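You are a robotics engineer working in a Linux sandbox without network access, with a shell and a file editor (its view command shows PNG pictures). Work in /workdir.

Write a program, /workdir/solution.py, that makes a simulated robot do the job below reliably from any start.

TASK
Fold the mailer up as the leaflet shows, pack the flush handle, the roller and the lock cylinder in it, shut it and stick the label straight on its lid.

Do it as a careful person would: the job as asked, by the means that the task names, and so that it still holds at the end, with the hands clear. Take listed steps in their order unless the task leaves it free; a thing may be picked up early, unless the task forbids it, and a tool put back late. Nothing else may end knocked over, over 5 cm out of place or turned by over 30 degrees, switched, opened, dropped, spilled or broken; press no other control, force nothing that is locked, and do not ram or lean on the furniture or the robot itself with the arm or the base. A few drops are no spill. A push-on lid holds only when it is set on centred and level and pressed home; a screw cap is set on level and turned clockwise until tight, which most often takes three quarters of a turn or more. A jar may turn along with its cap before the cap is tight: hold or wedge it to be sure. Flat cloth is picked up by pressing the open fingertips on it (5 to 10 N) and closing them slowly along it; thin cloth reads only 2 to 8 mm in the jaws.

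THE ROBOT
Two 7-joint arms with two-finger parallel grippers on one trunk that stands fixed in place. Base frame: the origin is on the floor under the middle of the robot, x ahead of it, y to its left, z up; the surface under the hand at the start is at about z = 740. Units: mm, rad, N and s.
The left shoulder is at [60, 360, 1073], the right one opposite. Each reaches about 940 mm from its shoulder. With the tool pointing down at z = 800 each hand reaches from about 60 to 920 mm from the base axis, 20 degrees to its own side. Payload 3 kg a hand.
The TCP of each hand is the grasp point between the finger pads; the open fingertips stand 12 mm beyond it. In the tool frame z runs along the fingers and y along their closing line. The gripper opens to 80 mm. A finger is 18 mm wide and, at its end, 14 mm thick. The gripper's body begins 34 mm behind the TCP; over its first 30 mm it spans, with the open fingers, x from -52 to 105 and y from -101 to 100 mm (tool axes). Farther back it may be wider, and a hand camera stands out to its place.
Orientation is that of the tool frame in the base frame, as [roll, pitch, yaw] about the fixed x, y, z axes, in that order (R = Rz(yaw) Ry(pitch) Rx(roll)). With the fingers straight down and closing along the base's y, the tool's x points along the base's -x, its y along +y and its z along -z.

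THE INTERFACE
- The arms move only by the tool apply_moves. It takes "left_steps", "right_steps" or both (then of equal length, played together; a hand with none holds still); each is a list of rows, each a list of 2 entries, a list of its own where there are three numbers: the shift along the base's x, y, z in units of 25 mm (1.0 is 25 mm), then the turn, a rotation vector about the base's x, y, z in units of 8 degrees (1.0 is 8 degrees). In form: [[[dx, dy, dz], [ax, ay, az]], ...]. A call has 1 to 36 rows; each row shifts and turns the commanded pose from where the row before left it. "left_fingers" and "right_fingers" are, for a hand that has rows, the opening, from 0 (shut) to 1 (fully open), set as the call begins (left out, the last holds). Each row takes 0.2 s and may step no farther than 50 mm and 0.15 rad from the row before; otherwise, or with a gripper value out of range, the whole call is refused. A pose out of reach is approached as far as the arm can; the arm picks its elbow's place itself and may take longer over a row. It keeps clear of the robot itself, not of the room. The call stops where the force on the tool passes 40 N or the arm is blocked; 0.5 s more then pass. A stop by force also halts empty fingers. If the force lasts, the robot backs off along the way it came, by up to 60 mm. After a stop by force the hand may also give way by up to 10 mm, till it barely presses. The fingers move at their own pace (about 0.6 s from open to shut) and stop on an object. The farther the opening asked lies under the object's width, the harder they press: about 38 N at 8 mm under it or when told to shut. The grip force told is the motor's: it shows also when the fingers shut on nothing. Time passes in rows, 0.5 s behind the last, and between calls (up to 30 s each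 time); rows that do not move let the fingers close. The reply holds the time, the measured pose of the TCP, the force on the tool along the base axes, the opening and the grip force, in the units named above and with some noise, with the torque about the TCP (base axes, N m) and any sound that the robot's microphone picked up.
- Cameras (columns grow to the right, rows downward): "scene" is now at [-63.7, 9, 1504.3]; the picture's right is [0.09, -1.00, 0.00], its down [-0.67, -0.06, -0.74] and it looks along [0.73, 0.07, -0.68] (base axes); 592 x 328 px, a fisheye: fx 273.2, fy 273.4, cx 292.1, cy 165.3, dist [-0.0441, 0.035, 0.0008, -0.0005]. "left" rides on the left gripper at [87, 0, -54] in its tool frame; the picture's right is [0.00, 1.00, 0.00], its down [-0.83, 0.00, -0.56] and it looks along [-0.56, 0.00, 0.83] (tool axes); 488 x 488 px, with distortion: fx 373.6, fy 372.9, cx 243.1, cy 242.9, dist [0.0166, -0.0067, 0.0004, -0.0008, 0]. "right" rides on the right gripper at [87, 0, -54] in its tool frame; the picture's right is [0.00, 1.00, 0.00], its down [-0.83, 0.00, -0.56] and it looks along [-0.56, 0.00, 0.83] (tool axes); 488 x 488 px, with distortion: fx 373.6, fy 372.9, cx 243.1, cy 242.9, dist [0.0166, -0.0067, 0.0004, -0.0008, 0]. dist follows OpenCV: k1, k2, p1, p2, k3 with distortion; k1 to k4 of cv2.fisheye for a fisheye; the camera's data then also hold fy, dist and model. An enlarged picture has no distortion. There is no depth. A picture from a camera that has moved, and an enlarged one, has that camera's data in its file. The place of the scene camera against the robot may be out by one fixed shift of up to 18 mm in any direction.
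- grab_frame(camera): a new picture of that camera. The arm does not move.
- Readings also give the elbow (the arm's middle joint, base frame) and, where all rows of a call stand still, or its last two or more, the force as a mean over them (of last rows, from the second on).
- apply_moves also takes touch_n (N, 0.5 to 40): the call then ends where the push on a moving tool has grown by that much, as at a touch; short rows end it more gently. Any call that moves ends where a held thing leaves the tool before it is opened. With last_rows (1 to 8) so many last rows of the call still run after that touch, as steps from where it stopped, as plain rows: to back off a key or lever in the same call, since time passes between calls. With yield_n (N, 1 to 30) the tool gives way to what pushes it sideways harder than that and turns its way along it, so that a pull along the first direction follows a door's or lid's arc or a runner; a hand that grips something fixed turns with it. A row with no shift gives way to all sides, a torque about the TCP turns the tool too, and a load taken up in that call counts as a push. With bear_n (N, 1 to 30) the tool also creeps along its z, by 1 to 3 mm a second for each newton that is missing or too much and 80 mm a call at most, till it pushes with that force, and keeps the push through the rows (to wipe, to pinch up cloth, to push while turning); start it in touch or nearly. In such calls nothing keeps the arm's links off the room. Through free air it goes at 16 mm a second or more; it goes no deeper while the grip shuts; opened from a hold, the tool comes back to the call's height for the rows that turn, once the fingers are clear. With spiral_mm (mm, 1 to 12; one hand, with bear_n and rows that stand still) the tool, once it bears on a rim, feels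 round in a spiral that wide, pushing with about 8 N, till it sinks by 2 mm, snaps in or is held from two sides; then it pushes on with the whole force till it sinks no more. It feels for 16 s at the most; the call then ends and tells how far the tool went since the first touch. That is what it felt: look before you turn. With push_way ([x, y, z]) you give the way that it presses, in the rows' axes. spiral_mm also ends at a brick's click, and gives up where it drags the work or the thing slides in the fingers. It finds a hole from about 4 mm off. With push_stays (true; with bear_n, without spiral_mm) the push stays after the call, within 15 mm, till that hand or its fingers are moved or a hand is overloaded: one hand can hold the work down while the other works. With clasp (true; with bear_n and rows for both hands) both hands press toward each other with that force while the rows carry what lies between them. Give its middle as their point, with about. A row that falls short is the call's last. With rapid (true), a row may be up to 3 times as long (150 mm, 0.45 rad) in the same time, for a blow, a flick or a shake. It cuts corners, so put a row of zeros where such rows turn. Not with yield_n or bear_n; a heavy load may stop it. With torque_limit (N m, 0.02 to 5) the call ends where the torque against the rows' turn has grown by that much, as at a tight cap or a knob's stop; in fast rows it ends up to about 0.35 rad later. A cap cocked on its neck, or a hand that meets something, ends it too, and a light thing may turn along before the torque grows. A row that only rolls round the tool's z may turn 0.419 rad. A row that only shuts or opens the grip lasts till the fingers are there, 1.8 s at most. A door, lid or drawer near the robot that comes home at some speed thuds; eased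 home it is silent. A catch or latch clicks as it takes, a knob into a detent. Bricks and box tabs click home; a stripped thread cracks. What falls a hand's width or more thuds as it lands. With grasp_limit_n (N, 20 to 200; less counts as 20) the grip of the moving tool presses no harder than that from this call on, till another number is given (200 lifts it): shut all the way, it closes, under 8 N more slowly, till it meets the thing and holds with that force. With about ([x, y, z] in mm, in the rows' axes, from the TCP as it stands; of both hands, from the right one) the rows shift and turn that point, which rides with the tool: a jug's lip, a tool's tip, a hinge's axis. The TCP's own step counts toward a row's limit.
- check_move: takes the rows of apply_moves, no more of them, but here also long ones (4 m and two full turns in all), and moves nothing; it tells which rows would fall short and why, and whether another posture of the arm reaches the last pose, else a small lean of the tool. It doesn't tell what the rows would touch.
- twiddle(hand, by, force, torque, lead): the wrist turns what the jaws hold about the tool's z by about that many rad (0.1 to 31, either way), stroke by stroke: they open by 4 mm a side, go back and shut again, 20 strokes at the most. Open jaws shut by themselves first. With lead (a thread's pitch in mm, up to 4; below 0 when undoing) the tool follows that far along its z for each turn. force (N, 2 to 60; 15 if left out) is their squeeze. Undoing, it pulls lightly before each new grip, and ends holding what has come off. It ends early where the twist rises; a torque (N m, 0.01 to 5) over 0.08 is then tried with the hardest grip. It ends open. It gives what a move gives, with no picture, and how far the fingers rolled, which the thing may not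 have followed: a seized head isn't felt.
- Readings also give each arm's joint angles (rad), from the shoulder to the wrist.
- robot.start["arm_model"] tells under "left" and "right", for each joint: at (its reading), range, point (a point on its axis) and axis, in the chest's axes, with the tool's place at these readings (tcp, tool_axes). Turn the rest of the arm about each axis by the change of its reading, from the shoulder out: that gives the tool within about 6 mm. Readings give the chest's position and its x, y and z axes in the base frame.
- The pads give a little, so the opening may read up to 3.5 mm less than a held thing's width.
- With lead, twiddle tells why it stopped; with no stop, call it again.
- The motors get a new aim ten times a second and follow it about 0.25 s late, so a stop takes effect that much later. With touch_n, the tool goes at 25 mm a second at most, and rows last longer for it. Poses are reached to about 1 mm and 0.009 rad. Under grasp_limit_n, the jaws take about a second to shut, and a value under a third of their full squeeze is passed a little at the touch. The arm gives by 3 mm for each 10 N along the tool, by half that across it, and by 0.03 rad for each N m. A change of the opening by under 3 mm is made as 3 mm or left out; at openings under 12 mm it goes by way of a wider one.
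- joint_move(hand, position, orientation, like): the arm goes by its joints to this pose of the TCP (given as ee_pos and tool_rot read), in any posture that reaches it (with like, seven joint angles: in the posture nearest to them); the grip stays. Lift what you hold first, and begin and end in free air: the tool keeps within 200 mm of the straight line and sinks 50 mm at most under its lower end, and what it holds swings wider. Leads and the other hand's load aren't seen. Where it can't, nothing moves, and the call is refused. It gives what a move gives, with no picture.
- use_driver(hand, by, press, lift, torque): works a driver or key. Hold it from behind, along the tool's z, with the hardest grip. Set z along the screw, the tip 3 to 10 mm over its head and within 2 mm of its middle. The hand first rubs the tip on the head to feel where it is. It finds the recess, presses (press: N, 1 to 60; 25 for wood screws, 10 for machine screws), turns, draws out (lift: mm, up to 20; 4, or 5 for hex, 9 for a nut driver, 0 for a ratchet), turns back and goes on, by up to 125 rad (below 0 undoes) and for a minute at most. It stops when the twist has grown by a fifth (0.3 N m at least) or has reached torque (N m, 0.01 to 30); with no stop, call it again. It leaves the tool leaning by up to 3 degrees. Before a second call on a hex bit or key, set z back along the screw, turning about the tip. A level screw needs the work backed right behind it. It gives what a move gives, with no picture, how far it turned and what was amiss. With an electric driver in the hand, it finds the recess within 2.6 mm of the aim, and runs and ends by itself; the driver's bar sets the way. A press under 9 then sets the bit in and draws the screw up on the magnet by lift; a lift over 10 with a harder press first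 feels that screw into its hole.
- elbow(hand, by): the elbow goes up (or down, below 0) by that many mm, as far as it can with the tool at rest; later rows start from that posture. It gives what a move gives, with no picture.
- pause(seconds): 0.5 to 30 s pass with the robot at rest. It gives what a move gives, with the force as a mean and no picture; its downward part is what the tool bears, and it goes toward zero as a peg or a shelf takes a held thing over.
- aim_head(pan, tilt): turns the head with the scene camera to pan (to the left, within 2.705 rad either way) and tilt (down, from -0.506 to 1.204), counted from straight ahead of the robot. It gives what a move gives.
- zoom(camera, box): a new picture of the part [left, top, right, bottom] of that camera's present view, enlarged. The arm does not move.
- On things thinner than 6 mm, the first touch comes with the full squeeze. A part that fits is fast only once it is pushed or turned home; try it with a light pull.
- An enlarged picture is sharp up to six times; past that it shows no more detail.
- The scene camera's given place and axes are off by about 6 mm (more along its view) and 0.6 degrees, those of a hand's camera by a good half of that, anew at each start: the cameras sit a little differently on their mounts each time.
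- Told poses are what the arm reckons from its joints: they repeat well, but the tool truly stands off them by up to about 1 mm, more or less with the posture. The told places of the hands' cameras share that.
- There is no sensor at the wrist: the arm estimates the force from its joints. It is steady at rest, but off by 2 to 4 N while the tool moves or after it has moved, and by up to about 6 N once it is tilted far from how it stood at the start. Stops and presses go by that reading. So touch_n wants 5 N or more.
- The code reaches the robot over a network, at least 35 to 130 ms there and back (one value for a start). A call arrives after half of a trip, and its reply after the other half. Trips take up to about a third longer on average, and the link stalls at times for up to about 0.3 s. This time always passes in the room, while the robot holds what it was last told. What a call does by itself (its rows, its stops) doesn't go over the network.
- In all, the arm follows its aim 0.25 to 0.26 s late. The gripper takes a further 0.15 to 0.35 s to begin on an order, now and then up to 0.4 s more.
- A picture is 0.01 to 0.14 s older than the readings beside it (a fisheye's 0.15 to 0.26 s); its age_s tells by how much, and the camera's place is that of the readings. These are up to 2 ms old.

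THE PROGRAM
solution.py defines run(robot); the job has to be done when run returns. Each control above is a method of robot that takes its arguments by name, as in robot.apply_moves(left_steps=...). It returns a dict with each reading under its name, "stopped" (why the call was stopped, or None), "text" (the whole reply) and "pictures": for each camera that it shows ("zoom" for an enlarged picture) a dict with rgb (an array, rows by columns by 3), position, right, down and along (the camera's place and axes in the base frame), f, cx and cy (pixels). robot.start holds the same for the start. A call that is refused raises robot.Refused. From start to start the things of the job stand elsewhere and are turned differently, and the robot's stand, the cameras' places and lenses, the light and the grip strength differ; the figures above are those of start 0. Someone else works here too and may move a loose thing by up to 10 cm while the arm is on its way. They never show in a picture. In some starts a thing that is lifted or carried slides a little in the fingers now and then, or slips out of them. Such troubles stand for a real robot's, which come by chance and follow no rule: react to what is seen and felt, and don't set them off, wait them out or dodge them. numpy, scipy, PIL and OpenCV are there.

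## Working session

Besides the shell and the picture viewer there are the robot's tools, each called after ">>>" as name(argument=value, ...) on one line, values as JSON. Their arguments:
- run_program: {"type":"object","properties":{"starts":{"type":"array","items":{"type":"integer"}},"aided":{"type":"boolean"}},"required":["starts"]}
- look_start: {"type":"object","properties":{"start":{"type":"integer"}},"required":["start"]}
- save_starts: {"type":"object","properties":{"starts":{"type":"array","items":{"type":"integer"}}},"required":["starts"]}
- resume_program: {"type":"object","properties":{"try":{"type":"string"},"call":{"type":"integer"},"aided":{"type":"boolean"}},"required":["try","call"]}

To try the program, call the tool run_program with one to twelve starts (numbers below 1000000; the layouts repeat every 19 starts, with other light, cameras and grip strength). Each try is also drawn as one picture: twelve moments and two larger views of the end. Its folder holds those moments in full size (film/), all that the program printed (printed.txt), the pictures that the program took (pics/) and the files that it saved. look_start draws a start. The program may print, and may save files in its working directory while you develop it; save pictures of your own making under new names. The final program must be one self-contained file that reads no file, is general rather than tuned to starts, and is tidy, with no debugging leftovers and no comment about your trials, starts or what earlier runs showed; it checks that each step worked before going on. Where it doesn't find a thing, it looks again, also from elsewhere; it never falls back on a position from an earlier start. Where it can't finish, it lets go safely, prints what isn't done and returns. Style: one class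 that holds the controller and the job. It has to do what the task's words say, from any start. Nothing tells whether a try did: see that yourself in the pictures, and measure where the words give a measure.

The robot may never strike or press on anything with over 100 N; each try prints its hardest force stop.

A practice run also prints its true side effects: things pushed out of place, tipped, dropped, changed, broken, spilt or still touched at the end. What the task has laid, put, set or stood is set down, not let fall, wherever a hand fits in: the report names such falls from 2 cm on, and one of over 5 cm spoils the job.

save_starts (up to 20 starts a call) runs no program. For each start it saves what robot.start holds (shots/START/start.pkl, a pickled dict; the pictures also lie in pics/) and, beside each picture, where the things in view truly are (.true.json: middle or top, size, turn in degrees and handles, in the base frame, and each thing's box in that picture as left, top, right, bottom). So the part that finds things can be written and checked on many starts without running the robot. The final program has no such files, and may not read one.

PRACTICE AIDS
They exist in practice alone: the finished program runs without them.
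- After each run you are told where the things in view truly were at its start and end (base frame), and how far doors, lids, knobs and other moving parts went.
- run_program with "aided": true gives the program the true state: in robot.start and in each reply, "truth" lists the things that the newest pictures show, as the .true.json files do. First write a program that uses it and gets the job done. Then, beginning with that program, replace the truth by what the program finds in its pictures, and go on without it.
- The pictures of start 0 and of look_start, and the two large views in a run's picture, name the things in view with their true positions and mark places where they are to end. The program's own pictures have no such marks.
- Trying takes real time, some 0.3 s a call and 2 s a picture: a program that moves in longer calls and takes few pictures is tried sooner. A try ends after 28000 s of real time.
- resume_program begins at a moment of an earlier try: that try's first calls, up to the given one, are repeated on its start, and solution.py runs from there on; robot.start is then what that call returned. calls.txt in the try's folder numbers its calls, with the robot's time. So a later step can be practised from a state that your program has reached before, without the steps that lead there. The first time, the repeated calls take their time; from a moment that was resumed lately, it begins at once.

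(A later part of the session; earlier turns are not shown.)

```bash
cd /workdir && cat src/f_fold.py src/g_finish.py
```

```text
    # ---- folding the tray

    def pinch(self, hand, path, opening=36, distance=70):
        """Come at a panel along the fingers and shut them on it, at the first pose of a path."""
        path = listed(path)
        self.approach({hand: [back(path[0], distance), *path]}, {hand: opening})
        self.move({hand: path[0]}, step=20)
        self.move(jaws={hand: 0}, wait=2)
        self.check_grip(hand)

    def check_grip(self, *hands):
        if not all(0.8 < self.opening(hand) < 9 for hand in hands):
            raise Trouble('the card is not in the fingers')

    def overbend(self, hand, there, home, hold, opening=36, distance=70):
        """Pinch a panel, bend it too far, hold it so for some rows, and lead it to where it rests."""
        self.pinch(hand, there + home, opening, distance)
        self.move({hand: there[1:]}, wait=hold)
        self.check_grip(hand)
        self.move({hand: home}, wait=1)
        self.let_go(hand, 28, distance)

    def raise_flap(self, hand, name):
        """Bend up one of two opposite flaps.

        The back of a finger presses on the flap's edge and lifts it by friction, while the other
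        hand stems against the push: at the other flap's edge, or holding it if it stands already.
        """
        length, y, top, opening, last_tilt, lean = FLAPS[name]
        crease, other = PANELS[f'right {name}'][1][0], OTHER[hand]
        lean_rot = turn('x', -lean) * ACROSS
        flat = self.state[f'{other} {name}'] < 45

        def finger(side, x, z, tilt=0):
            s = SIDE[side]
            return at((s * x, y, z + 4), turn('y', s * tilt) * lean_rot,
                      (-5 * np.sign(lean), s * (opening / 2 + 14), 8))

        def overlap(angle):
            return np.interp(angle, (0, 20, 33, 45, 60, 90), (4.2, 3.9, 3.4, 2.3, 1.5, 1))

        def arc(angle):
            if angle < 90:
                below = np.interp(angle, (0, 20, 33, 45, 60), (-0.7, 0, 3, 8, 11))
                return finger(hand, crease + length * cos(angle) + 1.5 * sin(angle) - overlap(angle),
                              length * sin(angle) - below)
            return finger(hand, crease + (length - 12) * cos(angle) + 1.5 * sin(angle) - 1,
                          1.5 + (length - 12) * sin(angle) - 1.5 * cos(angle), min(angle - 90, last_tilt))

        def brace(by):
            if flat:
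                return finger(other, crease + length - by, 0.7)
            return at((SIDE[other] * (crease - by), y + 2, 14), lean_rot)

        start = min(self.state[f'{hand} {name}'], 75) * (self.state[f'{hand} {name}'] > 4)
        near = shifted(arc(start), SIDE[hand] * 11)
        paths = {hand: [shifted(near, dz=11), near, arc(45), arc(top)],
                 other: [shifted(brace(-8), dz=11) if flat else back(brace(0), 60), brace(0)]}
        self.approach(paths, {hand: opening, other: opening if flat else 36})
        self.move({hand: near, other: brace(-7 * flat)}, step=3 if flat else 12)
        if not flat:
            self.move(jaws={other: 0}, wait=2)
            self.check_grip(other)
        for angles, step, wait in (((0,), 3, 1), ((10, 20), 2.5, 0), ((26, 33, 39, 45, 52, 60, 75, 90), 4, 0),
                                   (np.linspace(90, top, 8)[1:], 8, 50), (np.linspace(top, 100, 5)[1:], 12, 0)):
            angles = np.maximum(angles, start)
            self.move({hand: [arc(angle) for angle in angles], other: [brace(overlap(angle)) for angle in angles]},
                      step=step, wait=wait)
        self.state.update({f'{hand} {name}': 88, **({f'{hand} top': 6} if name == 'inner' else {})})
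        self.move({hand: [finger(hand, crease + 12, length), finger(hand, crease + 20, 100)]}, step=12)
        self.let_go(other, max(opening, 24), 70)

    def rock_forward(self):
        """Carry the blank to its place by the inner walls, and press it down on its front wall.

        It is stood on that wall's edge, so that the push goes through the fingers and doesn't
        twist it in them. As it rises it is moved away from the trunk, which would cramp the wrists.
        """
        start, bent = self.mailer_place(), max(self.state['front'], 0)
        work = vec(*self.work[:2], start[2] + wrap(self.work[2] - start[2]))

        def grips(tilt=0.0, slope=0.0, lift=0.0, place=work):
            share = np.interp(tilt, (20, 70), (0, 1))
            shift = (share * np.clip(work[1], -40, 40), share * max(510 - work[0], 0) - 59 * (1 - cos(slope)),
                     59 * sin(slope) - 1.5 * (1 - cos(slope)) + lift)
            poses = [shifted(about((vec(s * 175.5, 25, 42), turn('x', -52) * ACROSS), FRONT_CREASE, turn('x', tilt)), *shift)
                     for s in SIDE.values()]
            return [self.to_work((self.placed(position, place), turn('z', place[2]) * rot)) for position, rot in poses]

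        def paths(pairs):
            return dict(zip(HANDS, map(list, zip(*pairs))))

        carry = [grips(lift=4, place=place) for place in np.linspace(start, work, 5)]
        rise = [grips(tilt, max(tilt - bent, 0), 4) for tilt in np.linspace(0, 72, 10)[1:]]
        press = [grips(*angles, -0.5) for angles in np.linspace((72, 72 - bent), (85, 0), 13)]
        home = [grips(tilt, 0, -min(0.5, tilt / 40)) for tilt in np.linspace(85, 0, 18)[1:]]
        above = [back(pose, 45) for pose in grips(place=start)]
        self.approach(paths([above, *carry, *rise, *press, *home]), dict.fromkeys(HANDS, 36))
        self.move(paths([grips(place=start)]), step=20)
        self.move(jaws=dict.fromkeys(HANDS, 0), wait=2)
        self.check_grip(*HANDS)
        self.move(paths(carry), step=20, spin=0.05)
        self.state.update(x=work[0], y=work[1], yaw=wrap(work[2]))
        self.move(paths(rise), step=25)
        self.move(paths(press), step=6, wait=50)
        self.state['front'] = 47
        self.move(paths(home), step=15, wait=1)
        self.move(jaws=dict.fromkeys(HANDS, 30), wait=2, loose=True)
        self.move(paths([grips(lift=70)]), step=20)

    def bend_front_wall(self):
        """Pinch the front wall by its top edge and bend it inward as far as the hand can go.

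        The hand leans toward the trunk at first, which the arm from the far side does best.
        """
        hand = 'left' if self.state['y'] < 0 else 'right'
        x = -SIDE[hand] * np.clip(100 - abs(self.state['y']), 30, 70)

        def pose(angle):
            up = vec(0, -cos(angle), sin(angle))
            return at(FRONT_CREASE + (x, 0, 0) + 40.5 * up, axes(-up, (SIDE[hand], 0, 0)))

        self.overbend(hand, [pose(angle) for angle in np.linspace(max(self.state['front'], 55), 126, 12)],
                      [pose(angle) for angle in np.linspace(126, 76, 8)[1:]], 120, distance=35)
        self.state['front'] = 74

    def hold_handle(self, hand):
        """Hold the blank by an inner wall, in a posture that also suits rolling that side up."""
        s = SIDE[hand]
        self.pinch(hand, [about((vec(s * 175.5, 0, 42), ACROSS), (s * 175.2, 0, 2), turn('y', s * 12)),
                          (vec(s * 150, -8, 50), turn('y', s * 38) * ACROSS), (vec(s * 104, -8, 36), ACROSS)], 44, 60)
        self.state[f'{hand} inner'] = 72

    def hold_front(self, hand, x=68, z=50, lean=30):
        self.pinch(hand, (vec(SIDE[hand] * x, -57.5, z), turn('y', SIDE[hand] * lean) * ALONG[hand]), 30, 60)

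    @staticmethod
    def on_ear(hand, end, wall, ear, height, out, slant, dz=0.0):
        """A pinch on an ear (end -1: front, 1: back) while its wall and it stand at these angles."""
        s = SIDE[hand]
        up, inward = vec(0, end * cos(wall), sin(wall)), vec(0, -end * sin(wall), cos(wall))
        along = cos(ear) * vec(s, 0, 0) + sin(ear) * inward
        return (vec(s * 104.8, end * 56.5, 1.5 + dz) + height * up + out * along,
                axes(-cos(slant) * up - sin(slant) * along, cos(slant) * along - sin(slant) * up))

    def crank_front_wall(self):
        """Turn the right front ear outward, and use it as a crank to overbend the front wall."""
        start = self.state['front'], self.state['right front ear']

        def pose(wall, ear):
            return self.on_ear('right', -1, wall, ear, 44, 34, 23, -1.0 * (wall > start[0] + 5))

        way = [(82, -10), (87, -25), (90, -45), (92, -65), (96, -80), *((wall, -96) for wall in np.linspace(105, 145, 8))]
        self.overbend('right', [pose(*angles) for angles in [start] + way],
                      [pose(*angles) for angles in way[-2:0:-1] + [(85, 0), (85, 20), (85, 0)]], 80)
        self.state.update({'front': 84, 'right front ear': 0})

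    def fold_front_ear(self, hand):
        s, wall = SIDE[hand], self.state['front']
        up, inward = vec(0, -cos(wall), sin(wall)), vec(0, sin(wall), cos(wall))

        def pose(angle):
            along = cos(angle) * vec(s, 0, 0) + sin(angle) * inward
            return at(FRONT_CREASE + (s * 104.8, 0, 0) + 39 * along + 27 * up, axes(-up, -along))

        self.overbend(hand, [pose(angle) for angle in np.linspace(self.state[f'{hand} front ear'], 138, 20)],
                      [pose(angle) for angle in np.linspace(138, 80, 9)[1:]], 60, distance=75)
        self.state[f'{hand} front ear'] = 80

    def stand_front_wall(self):
        self.hold_handle('left')
        if self.state['front'] < 80 and self.state['right front ear'] < 30:
            self.crank_front_wall()
            self.park('right')
            self.look(('front', 'right front ear'))
            if self.state['front'] < 79:
                raise Trouble('the front wall does not stand upright')
        self.fold_front_ear('right')
        self.let_go('left', 44, 60)

    def fold_left_ear(self):
        self.hold_handle('right')
        self.fold_front_ear('left')
        self.let_go('right', 44, 60)

    def raise_back_wall(self):
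        """Lift the back wall by its left ear, in two grips; the left hand then holds it upright."""
        def first(wall):
            return self.on_ear('left', 1, wall, self.state['left back ear'], 27, 38, 44, -min(1.5, wall / 13))

        def second(share):
            wall, ear = (self.state[name] + (goal - self.state[name]) * share
                         for name, goal in (('back', 90), ('left back ear', 68)))
            return self.on_ear('left', 1, wall, ear, 35, 43, 10, -5 * min(1, 3 * share))

        if self.state['back'] < 18:
            self.overbend('left', [first(wall) for wall in np.linspace(max(self.state['back'], 0), 58, 9)],
                          [first(wall) for wall in np.linspace(58, 33, 5)[1:]], 40)
            self.state['back'] = 26
            self.park('left')
            self.look(('back',))
        path = [second(share) for share in np.linspace(0, 1, 9)]
        self.pinch('left', path, 36, 60)
        self.move({'left': path[1:]}, wait=2)
        self.check_grip('left')
        self.state.update({'back': 90, 'left back ear': 68})

    def lift_outer_wall(self, hand):
        """With the inner wall in hand, bend the outer wall up so that a finger fits under it."""
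        s = SIDE[hand]

        def pose(wall, handle, pull=0.0):
            x = 108.3 + 59 * cos(wall) + 6.9 * cos(wall + 6) + 40.5 * cos(handle) - pull
            z = 1.5 + 59 * sin(wall) + 6.9 * sin(wall + 6) + 40.5 * sin(handle)
            return vec(s * x, 0, z), turn('y', s * (90 - handle)) * ACROSS

        self.move({hand: [pose(wall, 78 + 0.48 * wall, min(2, wall / 7.5))
                          for wall in np.linspace(0, 50, 9)[1:]]}, wait=20)
        self.check_grip(hand)
        self.move({hand: [pose(wall, 102) for wall in np.linspace(50, 27, 4)[1:]]})
        self.let_go(hand, 50, 60)
        self.state[f'{hand} outer'] = 25

    def roll_side(self, hand):
        """Push the outer wall upright and squeeze the inner one down over the ears till it clicks."""
        s = SIDE[hand]

        def pose(x, z, tilt, opening):
            return at((s * x, -8, z), turn('y', s * tilt) * ACROSS, (0, -s * opening / 2, 12))

        def under(wall):
            if wall < 52:
                return pose(103.7 + 66 * cos(wall), 66 * sin(wall) - 7.6, 38, 80)
            radius = 56 - (wall - 52) / 7.6
            return pose(108.3 + radius * cos(wall) + 1.5 * sin(wall), 1.5 + radius * sin(wall) - 1.5 * cos(wall), 38, 80)

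        start = pose(182, 11, 38, 80)
        above = back(shifted(start, dz=10), 70)
        if self.parked(hand):
            self.travel({hand: [above, start, pose(110, 24, 0, 12)]}, {hand: 80})
        self.move({hand: above}, {hand: 80})
        self.move({hand: [back(shifted(start, dz=5), 20), start]}, step=15)
        self.move({hand: [under(wall) for wall in np.linspace(27, 90, 12)]}, step=8)
        self.move({hand: pose(110.8, 52, 38, 44)}, {hand: 44}, step=6, wait=2, loose=True)
        self.move({hand: [pose(110.8, 52, 15, 44), pose(110.8, 46, 0, 44)]}, step=6, spin=0.08, loose=True)
        self.clicks = 0
        for opening, z in ((37, 38), (30, 31), (23, 27), (17, 25), (12, 24)):
            self.move({hand: pose(110.3, z, 0, opening)}, {hand: opening}, wait=2, strict=False, loose=True)
        for push, opening in ((20, 12), *((20, 0), (26, 10), (30, 0), (30, 13)) * 3):
            if self.clicks < 2:
                self.take(self.robot.apply_moves(**{hand + '_steps': [[[0] * 3] * 2] * 10, hand + '_fingers': opening / 80},
                                                 bear_n=push, push_stays=True))
        self.settle(hand)
        self.move({hand: shifted(self.now(hand), dz=8)}, {hand: 24}, wait=2, strict=False)
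        self.move({hand: shifted(self.now(hand), dz=65)}, step=20, strict=False)
        self.settle(hand)
        self.state.update({f'{hand} {name}': 90 for name in ('outer', 'top', 'inner')})
        if not self.clicks:
            raise Trouble(f'the {hand} wall did not click home')
        self.locked.add(hand)
        self.state.update({f'{hand} front ear': 90, f'{hand} back ear': 90, 'front': 89, 'back': 89})

    def fold_right_side(self):
        if 'right' in self.locked:
            return
        flat = self.state['right outer'] < 15
        (self.hold_handle if flat else self.hold_front)('right')
        self.raise_back_wall()
        if flat:
            self.lift_outer_wall('right')
        else:
            self.let_go('right', 24)
            self.park('right')
        self.roll_side('right')
        self.let_go('left', 30, 60)
        self.state['left back ear'] = 80

    def fold_left_side(self):
        if 'left' in self.locked:
            return
        self.hold_front('right')
        if self.state['left outer'] < 15:
            self.hold_handle('left')
            self.lift_outer_wall('left')
        self.roll_side('left')
        self.let_go('right', 24)
        self.move({'left': (vec(-160, -8, 150), turn('y', -20) * ACROSS)})

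    # ---- the lid's flaps

    @staticmethod
    def on_lid(lid, pose):
        """A pose given in the lid's frame: from its crease, y runs along it and z inward."""
        rot = turn('x', 90 + lid)
        return LID_CREASE + rot.apply(pose[0]), rot * pose[1]

    def lid_angle(self):
        return self.state['lid'] + self.state['back'] - 90

    def fold_tuck(self):
        """Bend the tuck flap inward and the lid back, so that the hand stays nearly upright."""
        def pose(lid, tuck):
            along, side = vec(0, cos(tuck), sin(tuck)), vec(-1, 0, 0)
            rot = axes(-cos(20) * along - sin(20) * side, cos(20) * side - sin(20) * along)
            return self.on_lid(lid, (vec(-35, 109.5, 0) + 36 * along, rot))

        start, bent, rest = (self.lid_angle(), self.state['tuck']), (-92, 115), (-54, 68)
        self.pinch('left', pose(*start), 40, 50)
        self.move({'left': [pose(*angles) for angles in np.linspace(start, bent, 13)[1:]]}, wait=50)
        self.move({'left': [pose(*angles) for angles in np.linspace(bent, rest, 5)[1:]]}, wait=1)
        self.let_go('left', 30, 60)
        self.state.update(lid=rest[0], tuck=rest[1])
        self.park('left')
        self.look({'lid': rest[0], 'tuck': rest[1]})

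    def fold_wing(self, hand):
        """Sweep a wing of the lid inward with the shut fingertips."""
        s, lid = SIDE[hand], self.lid_angle()
        rot = turn('z', s * 10) * turn('y', s * 45) * ACROSS

        def pose(angle, radius=40):
            corner = np.interp(angle, (120, 145), (14, -14))
            point = (s * (97 + radius * cos(angle) + 1.5 * sin(angle)), 58, radius * sin(angle) - 1.5 * cos(angle))
            return self.on_lid(lid, at(point, rot, (0, s * corner, 12)))

        self.travel({hand: back(pose(-12, 70), 60)}, {hand: 0})
        self.move({hand: [back(pose(-12, 70), 10), pose(-12, 42)]}, step=20)
        self.move({hand: [pose(angle) for angle in np.linspace(0, 154, 18)]}, step=8, wait=50)
        self.move({hand: [pose(angle) for angle in np.linspace(154, 75, 6)[1:]]})
        self.move({hand: back(self.now(hand), 70)})
        self.park(hand)
        self.look({f'{hand} wing': 90})

    def fold_flaps(self):
        self.fold_tuck()
        self.fold_wing('left')
        self.let_go('right', 24)
        self.park('right')
        self.look()
        self.hold_front('left', 45, 52, 0)
        self.fold_wing('right')
        self.let_go('left', 24)
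        self.park('left')

    # ---- packing

    def pack(self, name):
        point, rot, opening, nudge = {
            'flush handle': ((-53, 10, 27), turn('x', 13) * ALONG['left'], 38, 0),
            'roller': ((60, 0, 19), ACROSS, 34, 9),
            'lock cylinder': ((-20, -25, 19), ACROSS, 68, 0)}[name]
        self.look()
        taken = self.pick(name)
        x, y, _ = taken[0]
        level = self.route('left', at((-230, -45, 35), rot), 0)[2][1]
        ways = [([shifted(taken, dz=30)], 15),
                ([at((min(x, -230), y, 35), taken[1]), at((-230, (y - 45) / 2, 35), level), at((-230, -45, 35), rot),
                  at((-195, -45, 85), rot), at((point[0], -20, 85), rot), at((*point[:2], 75), rot)], 25),
                ([at(point, rot), shifted(at(point, rot), dy=nudge)], 8)]
        for path, step in ways:
            self.move({'left': path}, step=step, spin=0.1)
        self.move(jaws={'left': opening}, wait=3)
        self.move({'left': at((point[0], -10, 85), rot)}, step=15)
        self.move({'left': [at((point[0], -45, 120), rot), at((-200, -45, 120), rot)]})
        del self.items[name]
        self.park('left')

    def pack_items(self):
        for name in ITEMS:
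            self.pack(name)

    # ---- shutting

    def raise_lid(self):
        """Push the lid upright from behind while the left hand holds the tray."""
        rot = turn('x', -30) * turn('y', 12) * ALONG['right']

        def pose(lid, gap=0):
            deep = np.interp(lid, (-36, -28), (8, 0))
            point, _ = self.on_lid(lid, (vec(45, 101.5 + deep, -1.5 - gap), rot))
            return at(point, rot, (0, 14, 12 - deep))

        self.look()
        start = self.lid_angle()
        self.hold_front('left', 45, 52, 0)
        self.travel({'right': back(pose(start, 14), 70)}, {'right': 0})
        self.move({'right': pose(start, 14)}, step=20)
        self.move({'right': [pose(lid) for lid in np.linspace(start, 5, 12)]}, step=10, wait=40)
        self.move({'right': [pose(lid) for lid in np.linspace(5, -27, 4)[1:]]})
        self.move({'right': back(self.now('right'), 70)})
        self.let_go('left', 24)
        self.move({'left': shifted(self.now('left'), -180, -20)})
        self.state['lid'] = -15
        self.park(*HANDS)
        self.look({'lid': -15, 'tuck': 60})

    def shut_lid(self):
        """Lead the tuck in behind the front wall and press the lid home.

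        The hand sits astride the lid's far crease, one fingertip on the tuck and one on the
        lid. The tuck is bent no more than it must be: its spring is what keeps the lid shut.
        """
        def astride(lid, tuck, reach):
            point = vec(20, 109.5 + reach * cos(tuck) + 1.5 * sin(tuck), reach * sin(tuck) - 1.5 * cos(tuck))
            rot = turn('x', max(lid - np.degrees(np.arccos((point[2] + 1.5) / 70)), -40)) * ALONG['right']
            return at(self.on_lid(lid, (point, rot))[0], rot, (0, 35, 12))

        def pressing(lid, pitch, dz=0):
            rot = turn('x', pitch) * ALONG['right']
            return shifted(at(self.on_lid(lid, (vec(20, 37, -1.5), rot))[0], rot, (0, -40, 12)), dz=dz)

        way = [(self.lid_angle(), self.state['tuck'] - 10, 40), (12, 100, 40), (30, 114, 40), (66, 114, 40), (77, 108, 24)]
        way[1] = np.maximum(way[1], vec(way[0][0] + 5, 0, 0))
        self.travel({'right': back(astride(*way[0]), 60)}, {'right': 70})
        self.move({'right': astride(*way[0])}, step=20)
        self.move({'right': [astride(*values) for start, end in zip(way, way[1:])
                             for values in np.linspace(start, end, 9)[1:]]}, step=8, loose=True)
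        self.move({'right': pressing(79, 2)}, {'right': 80}, step=4, wait=2, loose=True)
        self.move({'right': [pressing(83, -10), pressing(91, -10, -3)]}, step=4, wait=50, loose=True)
        self.move({'right': shifted(self.now('right'), dz=60)}, step=10)
        self.state.update(lid=90, tuck=90)
        self.park('right')
        self.look({'lid': 90})

    # ---- the label

    @staticmethod
    def slanted(rise, swing):
        """A hand that comes from the front, rise above the level and swung round to the right."""
        toward, right = vec(0, -cos(rise), sin(rise)), vec(1, 0, 0)
        return axes(-cos(swing) * toward - sin(swing) * right, sin(swing) * toward - cos(swing) * right)

    def peel_label(self, ways=None):
        self.label = self.find_label(self.table_picture(), LABEL_HEIGHT, np.ones(MAP.shape[:2]))
        self.work_in(*self.label)
        for rise, swing in ways or ((38, 0), (38, 25), (48, 0), (48, 25), (48, 45), (58, 0), (58, 45)):
            pose = at((0, -22.5 - 11 * cos(rise), LABEL_HEIGHT + 11 * sin(rise)), self.slanted(rise, swing))
            peel = [shifted(pose, 0, dy, dz) for dy, dz in ((1, 12), (6, 30), (18, 55), (30, 90), (30, 140))]
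            if self.can_reach({'right': self.route('right', back(pose, 50), 100) + [pose] + peel}):
                break
        else:
            raise Trouble('the label is out of reach')
        self.travel({'right': back(pose, 50)}, {'right': 46})
        self.move({'right': pose}, step=10, wait=1)
        self.move(jaws={'right': 0}, wait=4)
        self.move({'right': peel}, step=6)
        self.memo = swing
        return swing

    def lay_label(self, swing, rise=52):
        self.work_on_mailer()
        rot = self.slanted(rise, swing)

        def pose(height, opening=0):
            return at((10, -35.8 + 0.33 * height, 60.5 + height), rot, (0, opening / 2 * np.sign(rot.apply([0, -1, 0])[2]), 12))

        self.move({'right': self.route('right', pose(110), 120)}, step=25, spin=0.1)
        self.move({'right': pose(75)}, step=10, wait=5)
        for height in (62, 45, 30, 18):
            self.move({'right': pose(height)}, step=5, wait=1)
        self.move({'right': pose(18, 16)}, {'right': 16}, wait=3)
        self.move({'right': shifted(self.now('right'), dy=-14)}, step=3)
        self.move({'right': shifted(self.now('right'), dy=-25)}, step=5)
        self.move({'right': back(self.now('right'), 50)})
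        self.park('right')

    def press_label(self):
        """Dab the label down from its far end to its near one."""
        self.look()
        self.travel({'right': at((12, 36, 90), ACROSS)}, {'right': 24})
        self.move({'right': [at((12, y, 59 + 0.02 * y + up), ACROSS)
                             for y in (36, 18, 0, -18, -36) for up in (7, 0, 0, 7)]}, step=5)
        self.park('right')

    def stick_label(self):
        self.lay_label(self.peel_label())
        self.press_label()
```

```bash
cd /workdir && cat src/z_dev.py exp.py mock.py off.py
```

```text
import pickle, base64, zlib, time, traceback
np.set_printoptions(precision=1, suppress=True, linewidth=200)


LOG = open('calls.pkl', 'wb'); OUT = open('log.txt', 'w'); say = print
def print(*a, **k): say(*a, **k, file=OUT, flush=True)


class Counter:
    def __init__(s, robot, n): s._r = robot; s.n = n; s.truth = {}; s.start = robot.start; s.Refused = robot.Refused; s.upd(robot.start)
    def upd(s, r):
        s.fresh = {t['name']: t for t in r.get('truth') or []}; s.truth.update(s.fresh)
    def __getattr__(s, name):
        def call(**k):
            s.n += 1
            try: r = getattr(s._r, name)(**k)
            except s.Refused as e: print('  [%d] REFUSED' % s.n, name, str(e)[:160]); raise
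            if name in ('zoom', 'grab_frame'): s.upd(r)
            elif name != 'check_move': pickle.dump((s.n, name, k, {a: b for a, b in r.items() if a not in ('pictures', 'truth', 'arm_model')}), LOG); LOG.flush()
            if name == 'check_move': s.check = ' '.join('%s: %s' % (h, str(r.get(h + ' hand would fall short'))[:110]) for h in HANDS if r.get(h + ' hand would fall short'))
            return r
        return call


def true_name(n): return 'mailer ' + {'front': 'front wall', 'back': 'back wall', 'tuck': 'tuck flap'}.get(n, n.replace('wing', 'lid wing').replace('outer', 'outer wall').replace('inner', 'inner wall').replace('top', 'wall top'))
def short(n): return n.replace('left ', 'L').replace('right ', 'R').replace('front ear', 'fe').replace('back ear', 'be')


class Dev(MailerJob):
    KEEP = ('state', 'aim', 'home', 'table_tint', 'table_light', 'items', 'overview', 'label', 'edge', 'table', 'room', 'head_room', 'origin', 'heading', 'way', 'work', 'shown', 'memo')
    shown = {}

    def st(s, tag, end='\n'):
        print('  [%d] %s' % (s.robot.n, tag), ' | '.join('%s p%s e%s F%s o%.1f' % (h[0], s.to_work(s.measured(h))[0].round(), s.heading.inv().apply(s.measured(h)[0] - s.aim[h][0]), s.force(h).round(), s.opening(h)) for h in HANDS if abs(s.to_work(s.measured(h))[0][0]) < 370), end=end)

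    def take(s, r):
        super().take(r)
        if r['stopped']: s.st('STOP ' + r['stopped'][11:60])
        for l in r['text'].splitlines():
            if 'short' in l or 'reach' in l: print('  [%d] !' % s.robot.n, l[:200])
        s.last_aim = None
        if 'heard' in r['text']: print('  [%d]' % s.robot.n, [l for l in r['text'].splitlines() if 'heard' in l][0][:60])

    def move(s, paths=None, *a, **k):
        ok = super().move(paths, *a, **k)
        lag = max(np.linalg.norm(s.measured(h)[0] - s.aim[h][0]) for h in HANDS)
        if lag > 9 or VERBOSE: s.st('lag')
        return ok

    def rows(s, h, poses):
        s.goal = {**getattr(s, 'goal', {}), h: poses[-1]}; return super().rows(h, poses)

    def can_reach(s, p):
        ok = super().can_reach(p)
        if not ok: print('  [%d] unreachable' % s.robot.n, s.robot.check)
        return ok

    def q(s, tag): print('  q', tag, ' | '.join('%s el%s F%d' % (np.round(s.reading[h + '_joint angles'], 1), np.round(s.reading[h + '_elbow']).astype(int), np.linalg.norm(s.force(h))) for h in HANDS), 't%.1f' % s.reading['time'])

    def true_state(s):
        T = s.robot.fresh; out = {n: T[true_name(n)]['now'] for n in CREASES if true_name(n) in T}
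        if 'mailer' in T: out.update(x=T['mailer']['centre'][0], y=T['mailer']['centre'][1], yaw=T['mailer']['yaw'], tilt=T['mailer']['tilt'])
        return out

    def picture(s, camera, around=None):
        s.view = super().picture(camera, around); return s.view

    def ang(s, tag='', cams=('scene',)):
        t = {}
        for c in cams: s.robot.grab_frame(camera=c); t.update(s.true_state())
        loc = s.to_work((vec(t['x'], t['y'], TABLE), NEUTRAL))[0][:2] if 'x' in t else ''
        print('  [%d] %s true:' % (s.robot.n, tag), loc, t.get('yaw'), t.get('tilt'), ' '.join('%s=%d' % (short(n), round(t[n])) for n in CREASES if n in t and abs(t[n] - s.shown.get(n, 0)) > 1.5))
        s.shown = {**s.shown, **t}

    def look(s, expected=None, **k):
        before = dict(s.state); r = super().look(expected, **k); t = s.true_state()
        pickle.dump(dict(before=before, expected=expected, true=t, reading={k: v for k, v in s.reading.items() if k not in ('pictures', 'truth')}, tint=s.table_tint, light=s.table_light,
                         view={k: v for k, v in s.view.items() if k not in ('chroma', 'card', 'hidden')}), open('look_%03d.pkl' % s.robot.n, 'wb'))
        if not t:
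            print('  [%d] look' % s.robot.n, s.mailer_place(), ' '.join('%s=%d' % (short(n), round(s.state[n])) for n in CREASES if abs(s.state[n] - s.shown.get(n, 0)) > 2.5)); s.shown = dict(s.state)
            return r
        d = [wrap(s.state[k] - t[k]) for k in ('x', 'y', 'yaw')] if 'x' in t else []
        print('  [%d] look moved%s err%s' % (s.robot.n, vec(*[wrap(t.get(k, s.state[k]) - before[k]) for k in ('x', 'y', 'yaw')]), np.array(d)), 'tilt%d' % t['tilt'] if t.get('tilt') else '',
              ' '.join('%s=%d(%+d)' % (short(n), round(t[n]), round(s.state[n] - t[n])) for n in CREASES if n in t and (abs(t[n] - s.shown.get(n, 0)) > 2.5 or abs(s.state[n] - t[n]) > 5)))
        s.shown = {**s.shown, **t}
        if USE_TRUTH:
            s.state.update({n: t[n] for n in CREASES if n in t})
            if d and (np.abs(d) > (1.3, 1.3, 0.8)).any(): s.state.update({k: t[k] for k in ('x', 'y', 'yaw')})
            s.work_on_mailer()
        return r

    def locate(s, name):
        r = super().locate(name); t = s.robot.truth.get(name)
        if t and (VERBOSE or r > 4 or np.linalg.norm(s.items[name][:2] - t['centre'][:2]) > 6):
            print('  [%d] locate' % s.robot.n, name, s.items[name], 'changed %.0f' % r, 'err', s.items[name][:2] - t['centre'][:2], '%.0f' % wrap(s.items[name][2] - t['yaw'], 180))
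        return r

    def save(s, name):
        d = {k: getattr(s, k) for k in s.KEEP if hasattr(s, k)}
        if d.get('overview'): d['overview'] = {**{k: v for k, v in d['overview'].items() if k not in ('chroma', 'card', 'hidden')}, 'rgb': np.zeros(d['overview']['rgb'].shape, np.uint8)}
        d['n'] = s.robot.n
        pickle.dump(d, open('ck_%s.pkl' % name, 'wb'))


def run(robot):
    d = pickle.loads(zlib.decompress(base64.b64decode(CHECKPOINT))) if CHECKPOINT else {'n': 0}
    job = Dev(Counter(robot, d.pop('n'))); job.__dict__.update(d)
    try: script(job)
    except Trouble as e:
        print('TROUBLE', e, ' < '.join('%s:%d' % (f.name, f.lineno) for f in traceback.extract_tb(e.__traceback__)[::-1] if f.name not in ('move', 'run', 'steps')))
        say('TROUBLE', str(e)[:90], [f.name for f in traceback.extract_tb(e.__traceback__)][-4:])
        job.aim = job.goal; job.st('end'); print('  q', [np.round(job.reading[h + '_joint angles'], 2).tolist() for h in HANDS]); job.ang('end', ('scene',))


def steps(job, *names):
    for name in names:
        job.save(name); print('%s @%d t=%.0f' % (name, job.robot.n, job.reading['time']))
        if name == 'plan':
            job.way, job.work = job.plan_places(); print('  edge', job.edge, 'stage', job.way[-1], 'work', job.work, len(job.way))
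        elif name == 'clear_way': job.clear_way(job.way, job.work)
        elif name == 'slide_blank': job.slide_blank(job.way); job.look()
        elif name == 'rock_forward': job.rock_forward(job.work)
        else: getattr(job, name)()
        if name == 'survey':
            pickle.dump(dict(state=job.state, tint=job.table_tint, views=[{k: v for k, v in w.items() if k not in ('chroma', 'card')} for w in job.views]), open('survey.pkl', 'wb'))
            job.look()
    job.save('end'); print('end @%d t=%.0f' % (job.robot.n, job.reading['time']))


ALL = ['survey', 'find_things', 'plan', 'clear_way', 'slide_blank', 'raise_handles', 'rock_forward', 'raise_back_ears', 'bend_front_wall', 'fold_front', 'fold_sides', 'fold_flaps', 'pack_items', 'raise_lid', 'shut_lid', 'stick_label']
def span(a, b=None): return ALL[ALL.index(a):ALL.index(b) + 1 if b else None]


def trace(j, cams=('scene',)):
    mv = j.move
    def move(*a, **k):
        ok = mv(*a, **k); j.st('m', ''); j.ang('', cams); return ok
    j.move = move
USE_TRUTH = True
def script(j):
    mv = j.move
    def move(paths=None, *a, **k):
        if paths and isinstance(paths.get('left'), list) and len(paths['left']) in (17, 18):
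            for i in range(0, 18, 3):
                mv({h: p[i:i + 3] for h, p in paths.items()}, step=15, wait=k['wait'] if i == 15 else 0); j.st('r', ''); j.ang('')
                t = j.robot.fresh.get('mailer'); print('      z', t and t['centre'][2], 'T', j.reading['left_torque'], j.reading['right_torque'])
            return True
        ok = mv(paths, *a, **k); j.st('m', ''); j.ang(''); return ok
    j.move = move
    steps(j, 'rock_forward')
    j.move = mv
    rng = np.random.default_rng(1)
    for post in (ELBOW_UP, (ELBOW_UP + ELBOW_OUT) / 2, ELBOW_OUT):
        j.park(*HANDS)
        for h in HANDS: j.straighten(h, post)
        for i in range(6):
            j.move({h: (vec(SIDE[h] * rng.uniform(190, 300), rng.uniform(-40, 130), rng.uniform(190, 260)), turn('x', rng.uniform(-30, 20)) * turn('y', SIDE[h] * rng.uniform(0, 25)) * turn('z', rng.uniform(-70, 70)) * ACROSS) for h in HANDS}, strict=False)
            j.q('air')
        for by in (-60, 40):
            j.take(j.robot.elbow(hand='right', by=by)); j.q('elbow'); j.st('e')
# kinematic mock that only catches code errors: python3 mock.py
import os,pickle,json,sys
os.makedirs('/tmp/mock',exist_ok=True); os.chdir('/tmp/mock')
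exec(open('/workdir/solution.py').read())
class Mock:
    class Refused(Exception): pass
    def __init__(s):
        s.start=pickle.load(open('/workdir/shots/8/start.pkl','rb')); s.r={k:v for k,v in s.start.items() if k not in('pictures','truth')}; s.r.update(stopped=None,text='heard: click')
        if CHECKPOINT:
            d=pickle.loads(zlib.decompress(base64.b64decode(CHECKPOINT)))
            for h in HANDS: s.r[h+'_ee_pos']=d['aim'][h][0]; s.r[h+'_tool_rot']=d['aim'][h][1].as_euler('xyz')
            s.start={**s.start,**s.r}
        s.job=None; s.things={'flush handle':vec(630,128,62),'roller':vec(360,135,61),'lock cylinder':vec(544,58,-77)}; s.label=vec(609,-498,-80)
    def pose(s,h): return np.array(s.r[h+'_ee_pos']),Rotation.from_euler('xyz',s.r[h+'_tool_rot'])
    def apply_moves(s,**k):
        for h in HANDS:
            p,R=s.pose(h)
            assert len(k.get(h+'_steps',[]))<=36
            for d,a in k.get(h+'_steps',[]):
                assert np.linalg.norm(d)<=2.001 and np.linalg.norm(a)*8<=8.6,(d,a)
                p=p+25*np.array(d); R=Rotation.from_rotvec(8*np.array(a),degrees=True)*R
            s.r[h+'_ee_pos']=p; s.r[h+'_tool_rot']=R.as_euler('xyz')
            if h+'_fingers' in k:
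                assert 0<=k[h+'_fingers']<=1
                f=[x for x in traceback.extract_stack() if x.name=='pick']
                s.r[h+'_opening']=max(80*k[h+'_fingers'],GRIPS[sys._getframe(0).f_back and s.name()][0] if f else 2.5)
        return dict(s.r)
    def name(s):
        f=sys._getframe()
        while f.f_code.co_name!='pick': f=f.f_back
        return f.f_locals['name']
    def aim_head(s,**k): return dict(s.r)
    pause=joint_move=elbow=aim_head
    def check_move(s,**k): return {'text':''}
    def render(s,c):
        f=sys._getframe()
        while not any(isinstance(v,MailerJob) for v in f.f_locals.values()): f=f.f_back
        j=[v for v in f.f_locals.values() if isinstance(v,MailerJob)][0]; c={**c,'axes':np.stack([c['right'],c['down'],c['along']],1)}; im=np.full(c['rgb'].shape,60,np.uint8)
        def poly(P,col):
            p,d=project(c,P)
            if d.min()>5: cv2.fillConvexPoly(im,cv2.convexHull(np.round(np.clip(p,-1e4,1e4)*16).astype(np.int32)),col,cv2.LINE_AA,4)
        for x in range(270,950,40):
            for y in range(-800,280,40): poly(corners((x,y,740),(x+41,y+41,740)),(160,147,125))
        st=dict(j.state) if hasattr(j,'views') or 'work' in j.__dict__ else {**j.state,'x':393,'y':-132,'yaw':-101}
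        F=panel_frames(st)
        for n in PANELS: poly(panel_points(F,n,PANELS[n][3],1),(176,143,106))
        for n,col in zip(ITEMS,((30,30,30),(225,110,45),(200,160,50))):
            x,y,z=ITEMS[n]; poly(j.placed(corners((-x/2,-y/2,0),(x/2,y/2,z)),j.items.get(n,s.things[n])),col)
        poly(j.placed(corners((-60,-21,0),(60,97,74)),s.label),(50,52,58)); poly(j.placed(corners((-38,-45,75),(38,45,75)),s.label),(235,230,230)); poly(j.placed(corners((-38,31,75),(38,45,75)),s.label),(60,60,150))
        c['rgb']=im; return c
    def grab_frame(s,camera):
        c=dict(s.start['pictures'][camera])
        if camera!='scene':
            p,R=s.pose(camera); c.update(position=p+R.apply([87,0,-54]),right=R.apply([0,1,0]),down=R.apply([-.829,0,-.559]),along=R.apply([-.559,0,.829]))
        return {'pictures':{camera:s.render(c)}}
    def zoom(s,camera,box):
        c=dict(s.start['pictures'][camera]); c.pop('dist'); c.pop('model'); c.pop('fy')
        b=(np.array(box).reshape(2,2)-(c['cx'],c['cy']))/c['f']; t=np.tan(np.linalg.norm(b,axis=1))/np.linalg.norm(b,axis=1); b=b*t[:,None]
        f=592/(b[1]-b[0]).max(); m=b.mean(0); c.update(f=f,cx=296-f*m[0],cy=296-f*m[1],rgb=np.zeros((592,592,3),np.uint8))
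        return {'pictures':{'zoom':s.render(c)}}
run(Mock())
# offline harness
import json,pickle,glob,time,sys
exec(open('/workdir/src/a_geom.py').read())
np.set_printoptions(precision=2,suppress=True,linewidth=200)
exec(''.join(open(f).read() for f in sorted(glob.glob('/workdir/src/[b-g]_*.py'))))
ARMS=pickle.load(open('/workdir/shots/8/start.pkl','rb'))['arm_model']
class Off(MailerJob):
    def __init__(s): s.work_in(0,0,-90)
from dev import load
def measured(s,h): return np.array(s.reading[h+'_ee_pos']), Rotation.from_euler('xyz',s.reading[h+'_tool_rot'])
Off.measured=measured
def new(reading=None):
    o=Off(); o.arms=ARMS; o.chest=vec(0,0,1073); o.reading=reading; o.table_tint={}; o.table_light={}; o.items={}
    o.state={'x':450.,'y':0.,'yaw':-90.,**{n:0. for n in CREASES},**{(c,i):0. for c in ('scene',)+HANDS for i in range(6)}}
    return o
def shot(k):
    st=pickle.load(open(f'/workdir/shots/{k}/start.pkl','rb')); o=new(st)
    T={}
    for c in ('left','right','scene'): T.update({t['name']:t for t in json.load(open(f'/workdir/shots/{k}/pics/000_{c}.true.json'))['things']})
    return o,T
def overlay(o,v):
    im=v['rgb'][:,:,::-1].copy(); cam=o.corrected(v); F=panel_frames(o.state)
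    im[v['hidden']]=(im[v['hidden']]*0.6).astype(np.uint8)
    for n in PANELS:
        p,d=project(cam,panel_points(F,n,PANELS[n][3]))
        if d.min()>10: cv2.polylines(im,[np.round(p*16).astype(np.int32)],True,(255,80,0),1,cv2.LINE_AA,4)
    return im
```

```bash
cd /workdir && ls runs | tail -22; ls runs/087_start2 runs/087_start2/film; ls runs/086*; ls runs/086*/pics | tail -30; cat runs/087_start2/printed.txt | tail -60
```

```text
072_start8
073_start12
073_start8
074_start8
075_start8
076_start8
077_start8
078_start8
079_start8
080_start8
081_start8
082_start8
083_start8
084_start8
085_start8
086_start8
087_start0
087_start1
087_start12
087_start2
087_start3
088_start12
runs/087_start2:
calls.txt
ck_bend_front_wall.pkl
ck_clear_way.pkl
ck_find_things.pkl
ck_fold_flaps.pkl
ck_fold_front.pkl
ck_fold_sides.pkl
ck_pack_items.pkl
ck_plan.pkl
ck_raise_back_ears.pkl
ck_raise_handles.pkl
ck_raise_lid.pkl
ck_rock_forward.pkl
ck_shut_lid.pkl
ck_slide_blank.pkl
ck_stick_label.pkl
ck_survey.pkl
film
film.png
look_015.pkl
look_063.pkl
look_073.pkl
look_087.pkl
look_103.pkl
look_119.pkl
look_133.pkl
look_149.pkl
look_161.pkl
look_176.pkl
look_190.pkl
look_205.pkl
look_215.pkl
look_247.pkl
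look_277.pkl
look_288.pkl
look_296.pkl
look_300.pkl
look_311.pkl
look_315.pkl
look_332.pkl
look_349.pkl
look_366.pkl
look_380.pkl
look_390.pkl
pics
printed.txt
solution.py
survey.pkl

runs/087_start2/film:
00_0s.png
01_34s.png
02_74s.png
03_115s.png
04_170s.png
05_246s.png
06_310s.png
07_443s.png
08_616s.png
09_767s.png
10_897s.png
11_964s.png
calls.txt
ck_end.pkl
ck_label.pkl
ck_lay.pkl
ck_shut_lid.pkl
film
film.png
look_437.pkl
pics
printed.txt
solution.py
518_left.json
518_left.png
520_scene.json
520_scene.png
521_left.json
521_left.png
523_scene.json
523_scene.png
524_left.json
524_left.png
526_scene.json
526_scene.png
527_left.json
527_left.png
529_scene.json
529_scene.png
530_left.json
530_left.png
532_scene.json
532_scene.png
533_left.json
533_left.png
535_scene.json
535_scene.png
536_left.json
536_left.png
538_scene.json
538_scene.png
539_left.json
539_left.png
survey @0 t=0
  [15] look moved[-0.2 -0.3  0.3] err[ 0.2  0.3 -0.3]  
find_things @15 t=27
plan @17 t=27
  edge 328.0 stage [480. -50. -90.] work [480. -40. -90.] 8
clear_way @17 t=27
  [34] unreachable left: row 5, 6, 7 (row 5: joint 7 at its end (1 is at the shoulder); short by 7.0 mm and 0.07 rad; another posture o
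slide_blank @62 t=87
  [63] look moved[-0.2 -0.3  0.3] err[ 0.2  0.3 -0.3]  
  [73] look moved[-1. -2. -1.] err[ 0.3 -1.   0.2]  
raise_handles @73 t=106
  [87] look moved[ 0.7 -4.  -0.2] err[ 0.  -0.3  0.3]  Rtop=9(+1) Rinner=92(-1)
  [103] look moved[-1.   0.3  0.7] err[ 0.4 -1.3 -0.4]  Ltop=9(+1) Linner=92(+1) Rinner=83(+5)
rock_forward @103 t=186
  [119] look moved[-2.  1.  0.] err[ 1.  -0.1 -0.2]  Ltop=6(+0) Linner=86(+3) Rinner=86(-2)
raise_back_ears @119 t=238
  [133] look moved[ 0.  -2.9  0.2] err[ 0.1  0.3 -0. ]  
  [149] look moved[0.9 0.7 0. ] err[ 0.4  0.2 -0.3]  
bend_front_wall @149 t=317
  [161] look moved[ 0.6 -0.2  0.3] err[ 0.7 -0.3 -0.3]  
fold_front @161 t=362
  [176] look moved[0.3 1.3 0.3] err[ 0.6 -0.1 -0.4]  front=84(+4) Lbe=87(+1) Linner=72(+14)
  [190] look moved[-0.6  0.1  0.4] err[ 0.3 -0.3 -0.2]  
  [205] look moved[-0.3 -1.7  0.2] err[ 1.3 -0.7 -0.4]  Rbe=88(+1) Rfe=80(+0) Rinner=72(+14)
fold_sides @205 t=499
  [215] look moved[0. 0. 0.] err[ 1.6 -0.7 -0.5]  back=24(+0)
  [240] heard: click, click
  [242] lag l p[-120.   18.   36.] e[1.1 1.4 4. ] F[ 1. -1.  9.] o2.8 | r p[104.  -9.  86.] e[-0.3 -3.1 -9.8] F[ 0. -0. -2.] o24.0
  [243] lag l p[-120.   18.   36.] e[0.9 1.4 4.3] F[ 1. -0.  2.] o29.6 | r p[104.  -8.  86.] e[-0.3 -2.4 -9.8] F[ 1. -0. -2.] o24.0
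  [244] lag l p[-125.    9.   91.] e[-0.2  1.6  0. ] F[0. 0. 2.] o29.6 | r p[104.  -8.  86.] e[-0.4 -2.5 -9.8] F[ 0. -0. -2.] o24.0
  [245] lag 
  [247] look moved[-5.  3. -5.] err[ 1.2 -0.4  0.2]  Lfe=79(+1) Rtop=84(+6)
  [272] heard: click, click
  [274] lag l p[-104.   -8.   82.] e[ -0.9  -2.5 -13.2] F[ 2. -1.  1.] o24.0 | r p[ 69. -57.  51.] e[0.8 0.4 1. ] F[-0.  1. -0.] o2.8
  [275] lag l p[-159.  -10.  138.] e[  0.5  -2.3 -11.8] F[ 1.  1. -0.] o24.0 | r p[ 69. -57.  51.] e[0.8 0.4 1. ] F[-0. -0.  1.] o2.8
  [276] lag r p[ 68. -57.  51.] e[-0.1  0.1  0.9] F[-0. -0.  1.] o2.8
  [277] look moved[-1.2  0.4 -0.2] err[ 1.4 -0.8  0.1]  front=90(-1) back=89(+1) Lfe=90(+0) Rfe=90(+0) Router=90(+1) Rinner=96(-6)
fold_flaps @277 t=659
  [288] look moved[0. 0. 0.] err[ 0.7 -1.2  0.4]  lid=-54(+1)
  [296] look moved[-0.7  1.2 -0.4] err[ 0.8 -1.5  0.2]  
  [300] look moved[0. 0. 0.] err[ 0.7 -1.3  0.1]  Louter=90(+1) Ltop=89(+1) Lwing=90(+1)
  [311] look moved[-0.7  0.3 -0.1] err[ 0.4 -0.3 -0.2]  Lbe=90(+0) Linner=90(+0)
pack_items @314 t=767
  [315] look moved[-0.4  1.3  0.2] err[ 0.1 -1.6  0.1]  Rwing=86(+1)
  [332] look moved[ 0. -1.  0.] err[ 0.1 -0.7  0.1]  
  [349] look moved[-0.1 -1.3 -0.1] err[ 0.6 -0.4  0.3]  
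  [355] locate lock cylinder [728.1 140.    0.1] changed 1 err [0.1 6. ] 0
raise_lid @365 t=855
  [366] look moved[-0.6  0.4 -0.3] err[ 1.1 -0.5  0.3]  
  [380] look moved[-1.1  1.5 -0.3] err[ 0.6 -1.6  0.3]  
shut_lid @380 t=892
  [390] look moved[0. 0. 0.] err[ 0.8 -1.3 -0.4]  
stick_label @390 t=925
  [407] ! right hand out of reach, approached as far as the arm can: row 13 (row 13: joint 5, 6 at its end (1 is at the shoulder); short by 23.0 mm and 0.105 rad)
TROUBLE a hand fell short of its way travel:371 < park:377 < lay_label:1496 < stick_label:1507 < script:1647
  [407] end r p[281.  -5. 200.] e[-117.   -42.6  -29.9] F[-1. -0. -0.] o16.0
  q [[-0.44, -0.25, 0.45, 2.61, 0.15, 0.76, -0.1], [-0.72, 0.13, 0.92, 2.31, 2.87, -0.57, -2.24]]
  [408] end true: [1.  0.1] -96.0 0 lid=91 Rwing=89
```

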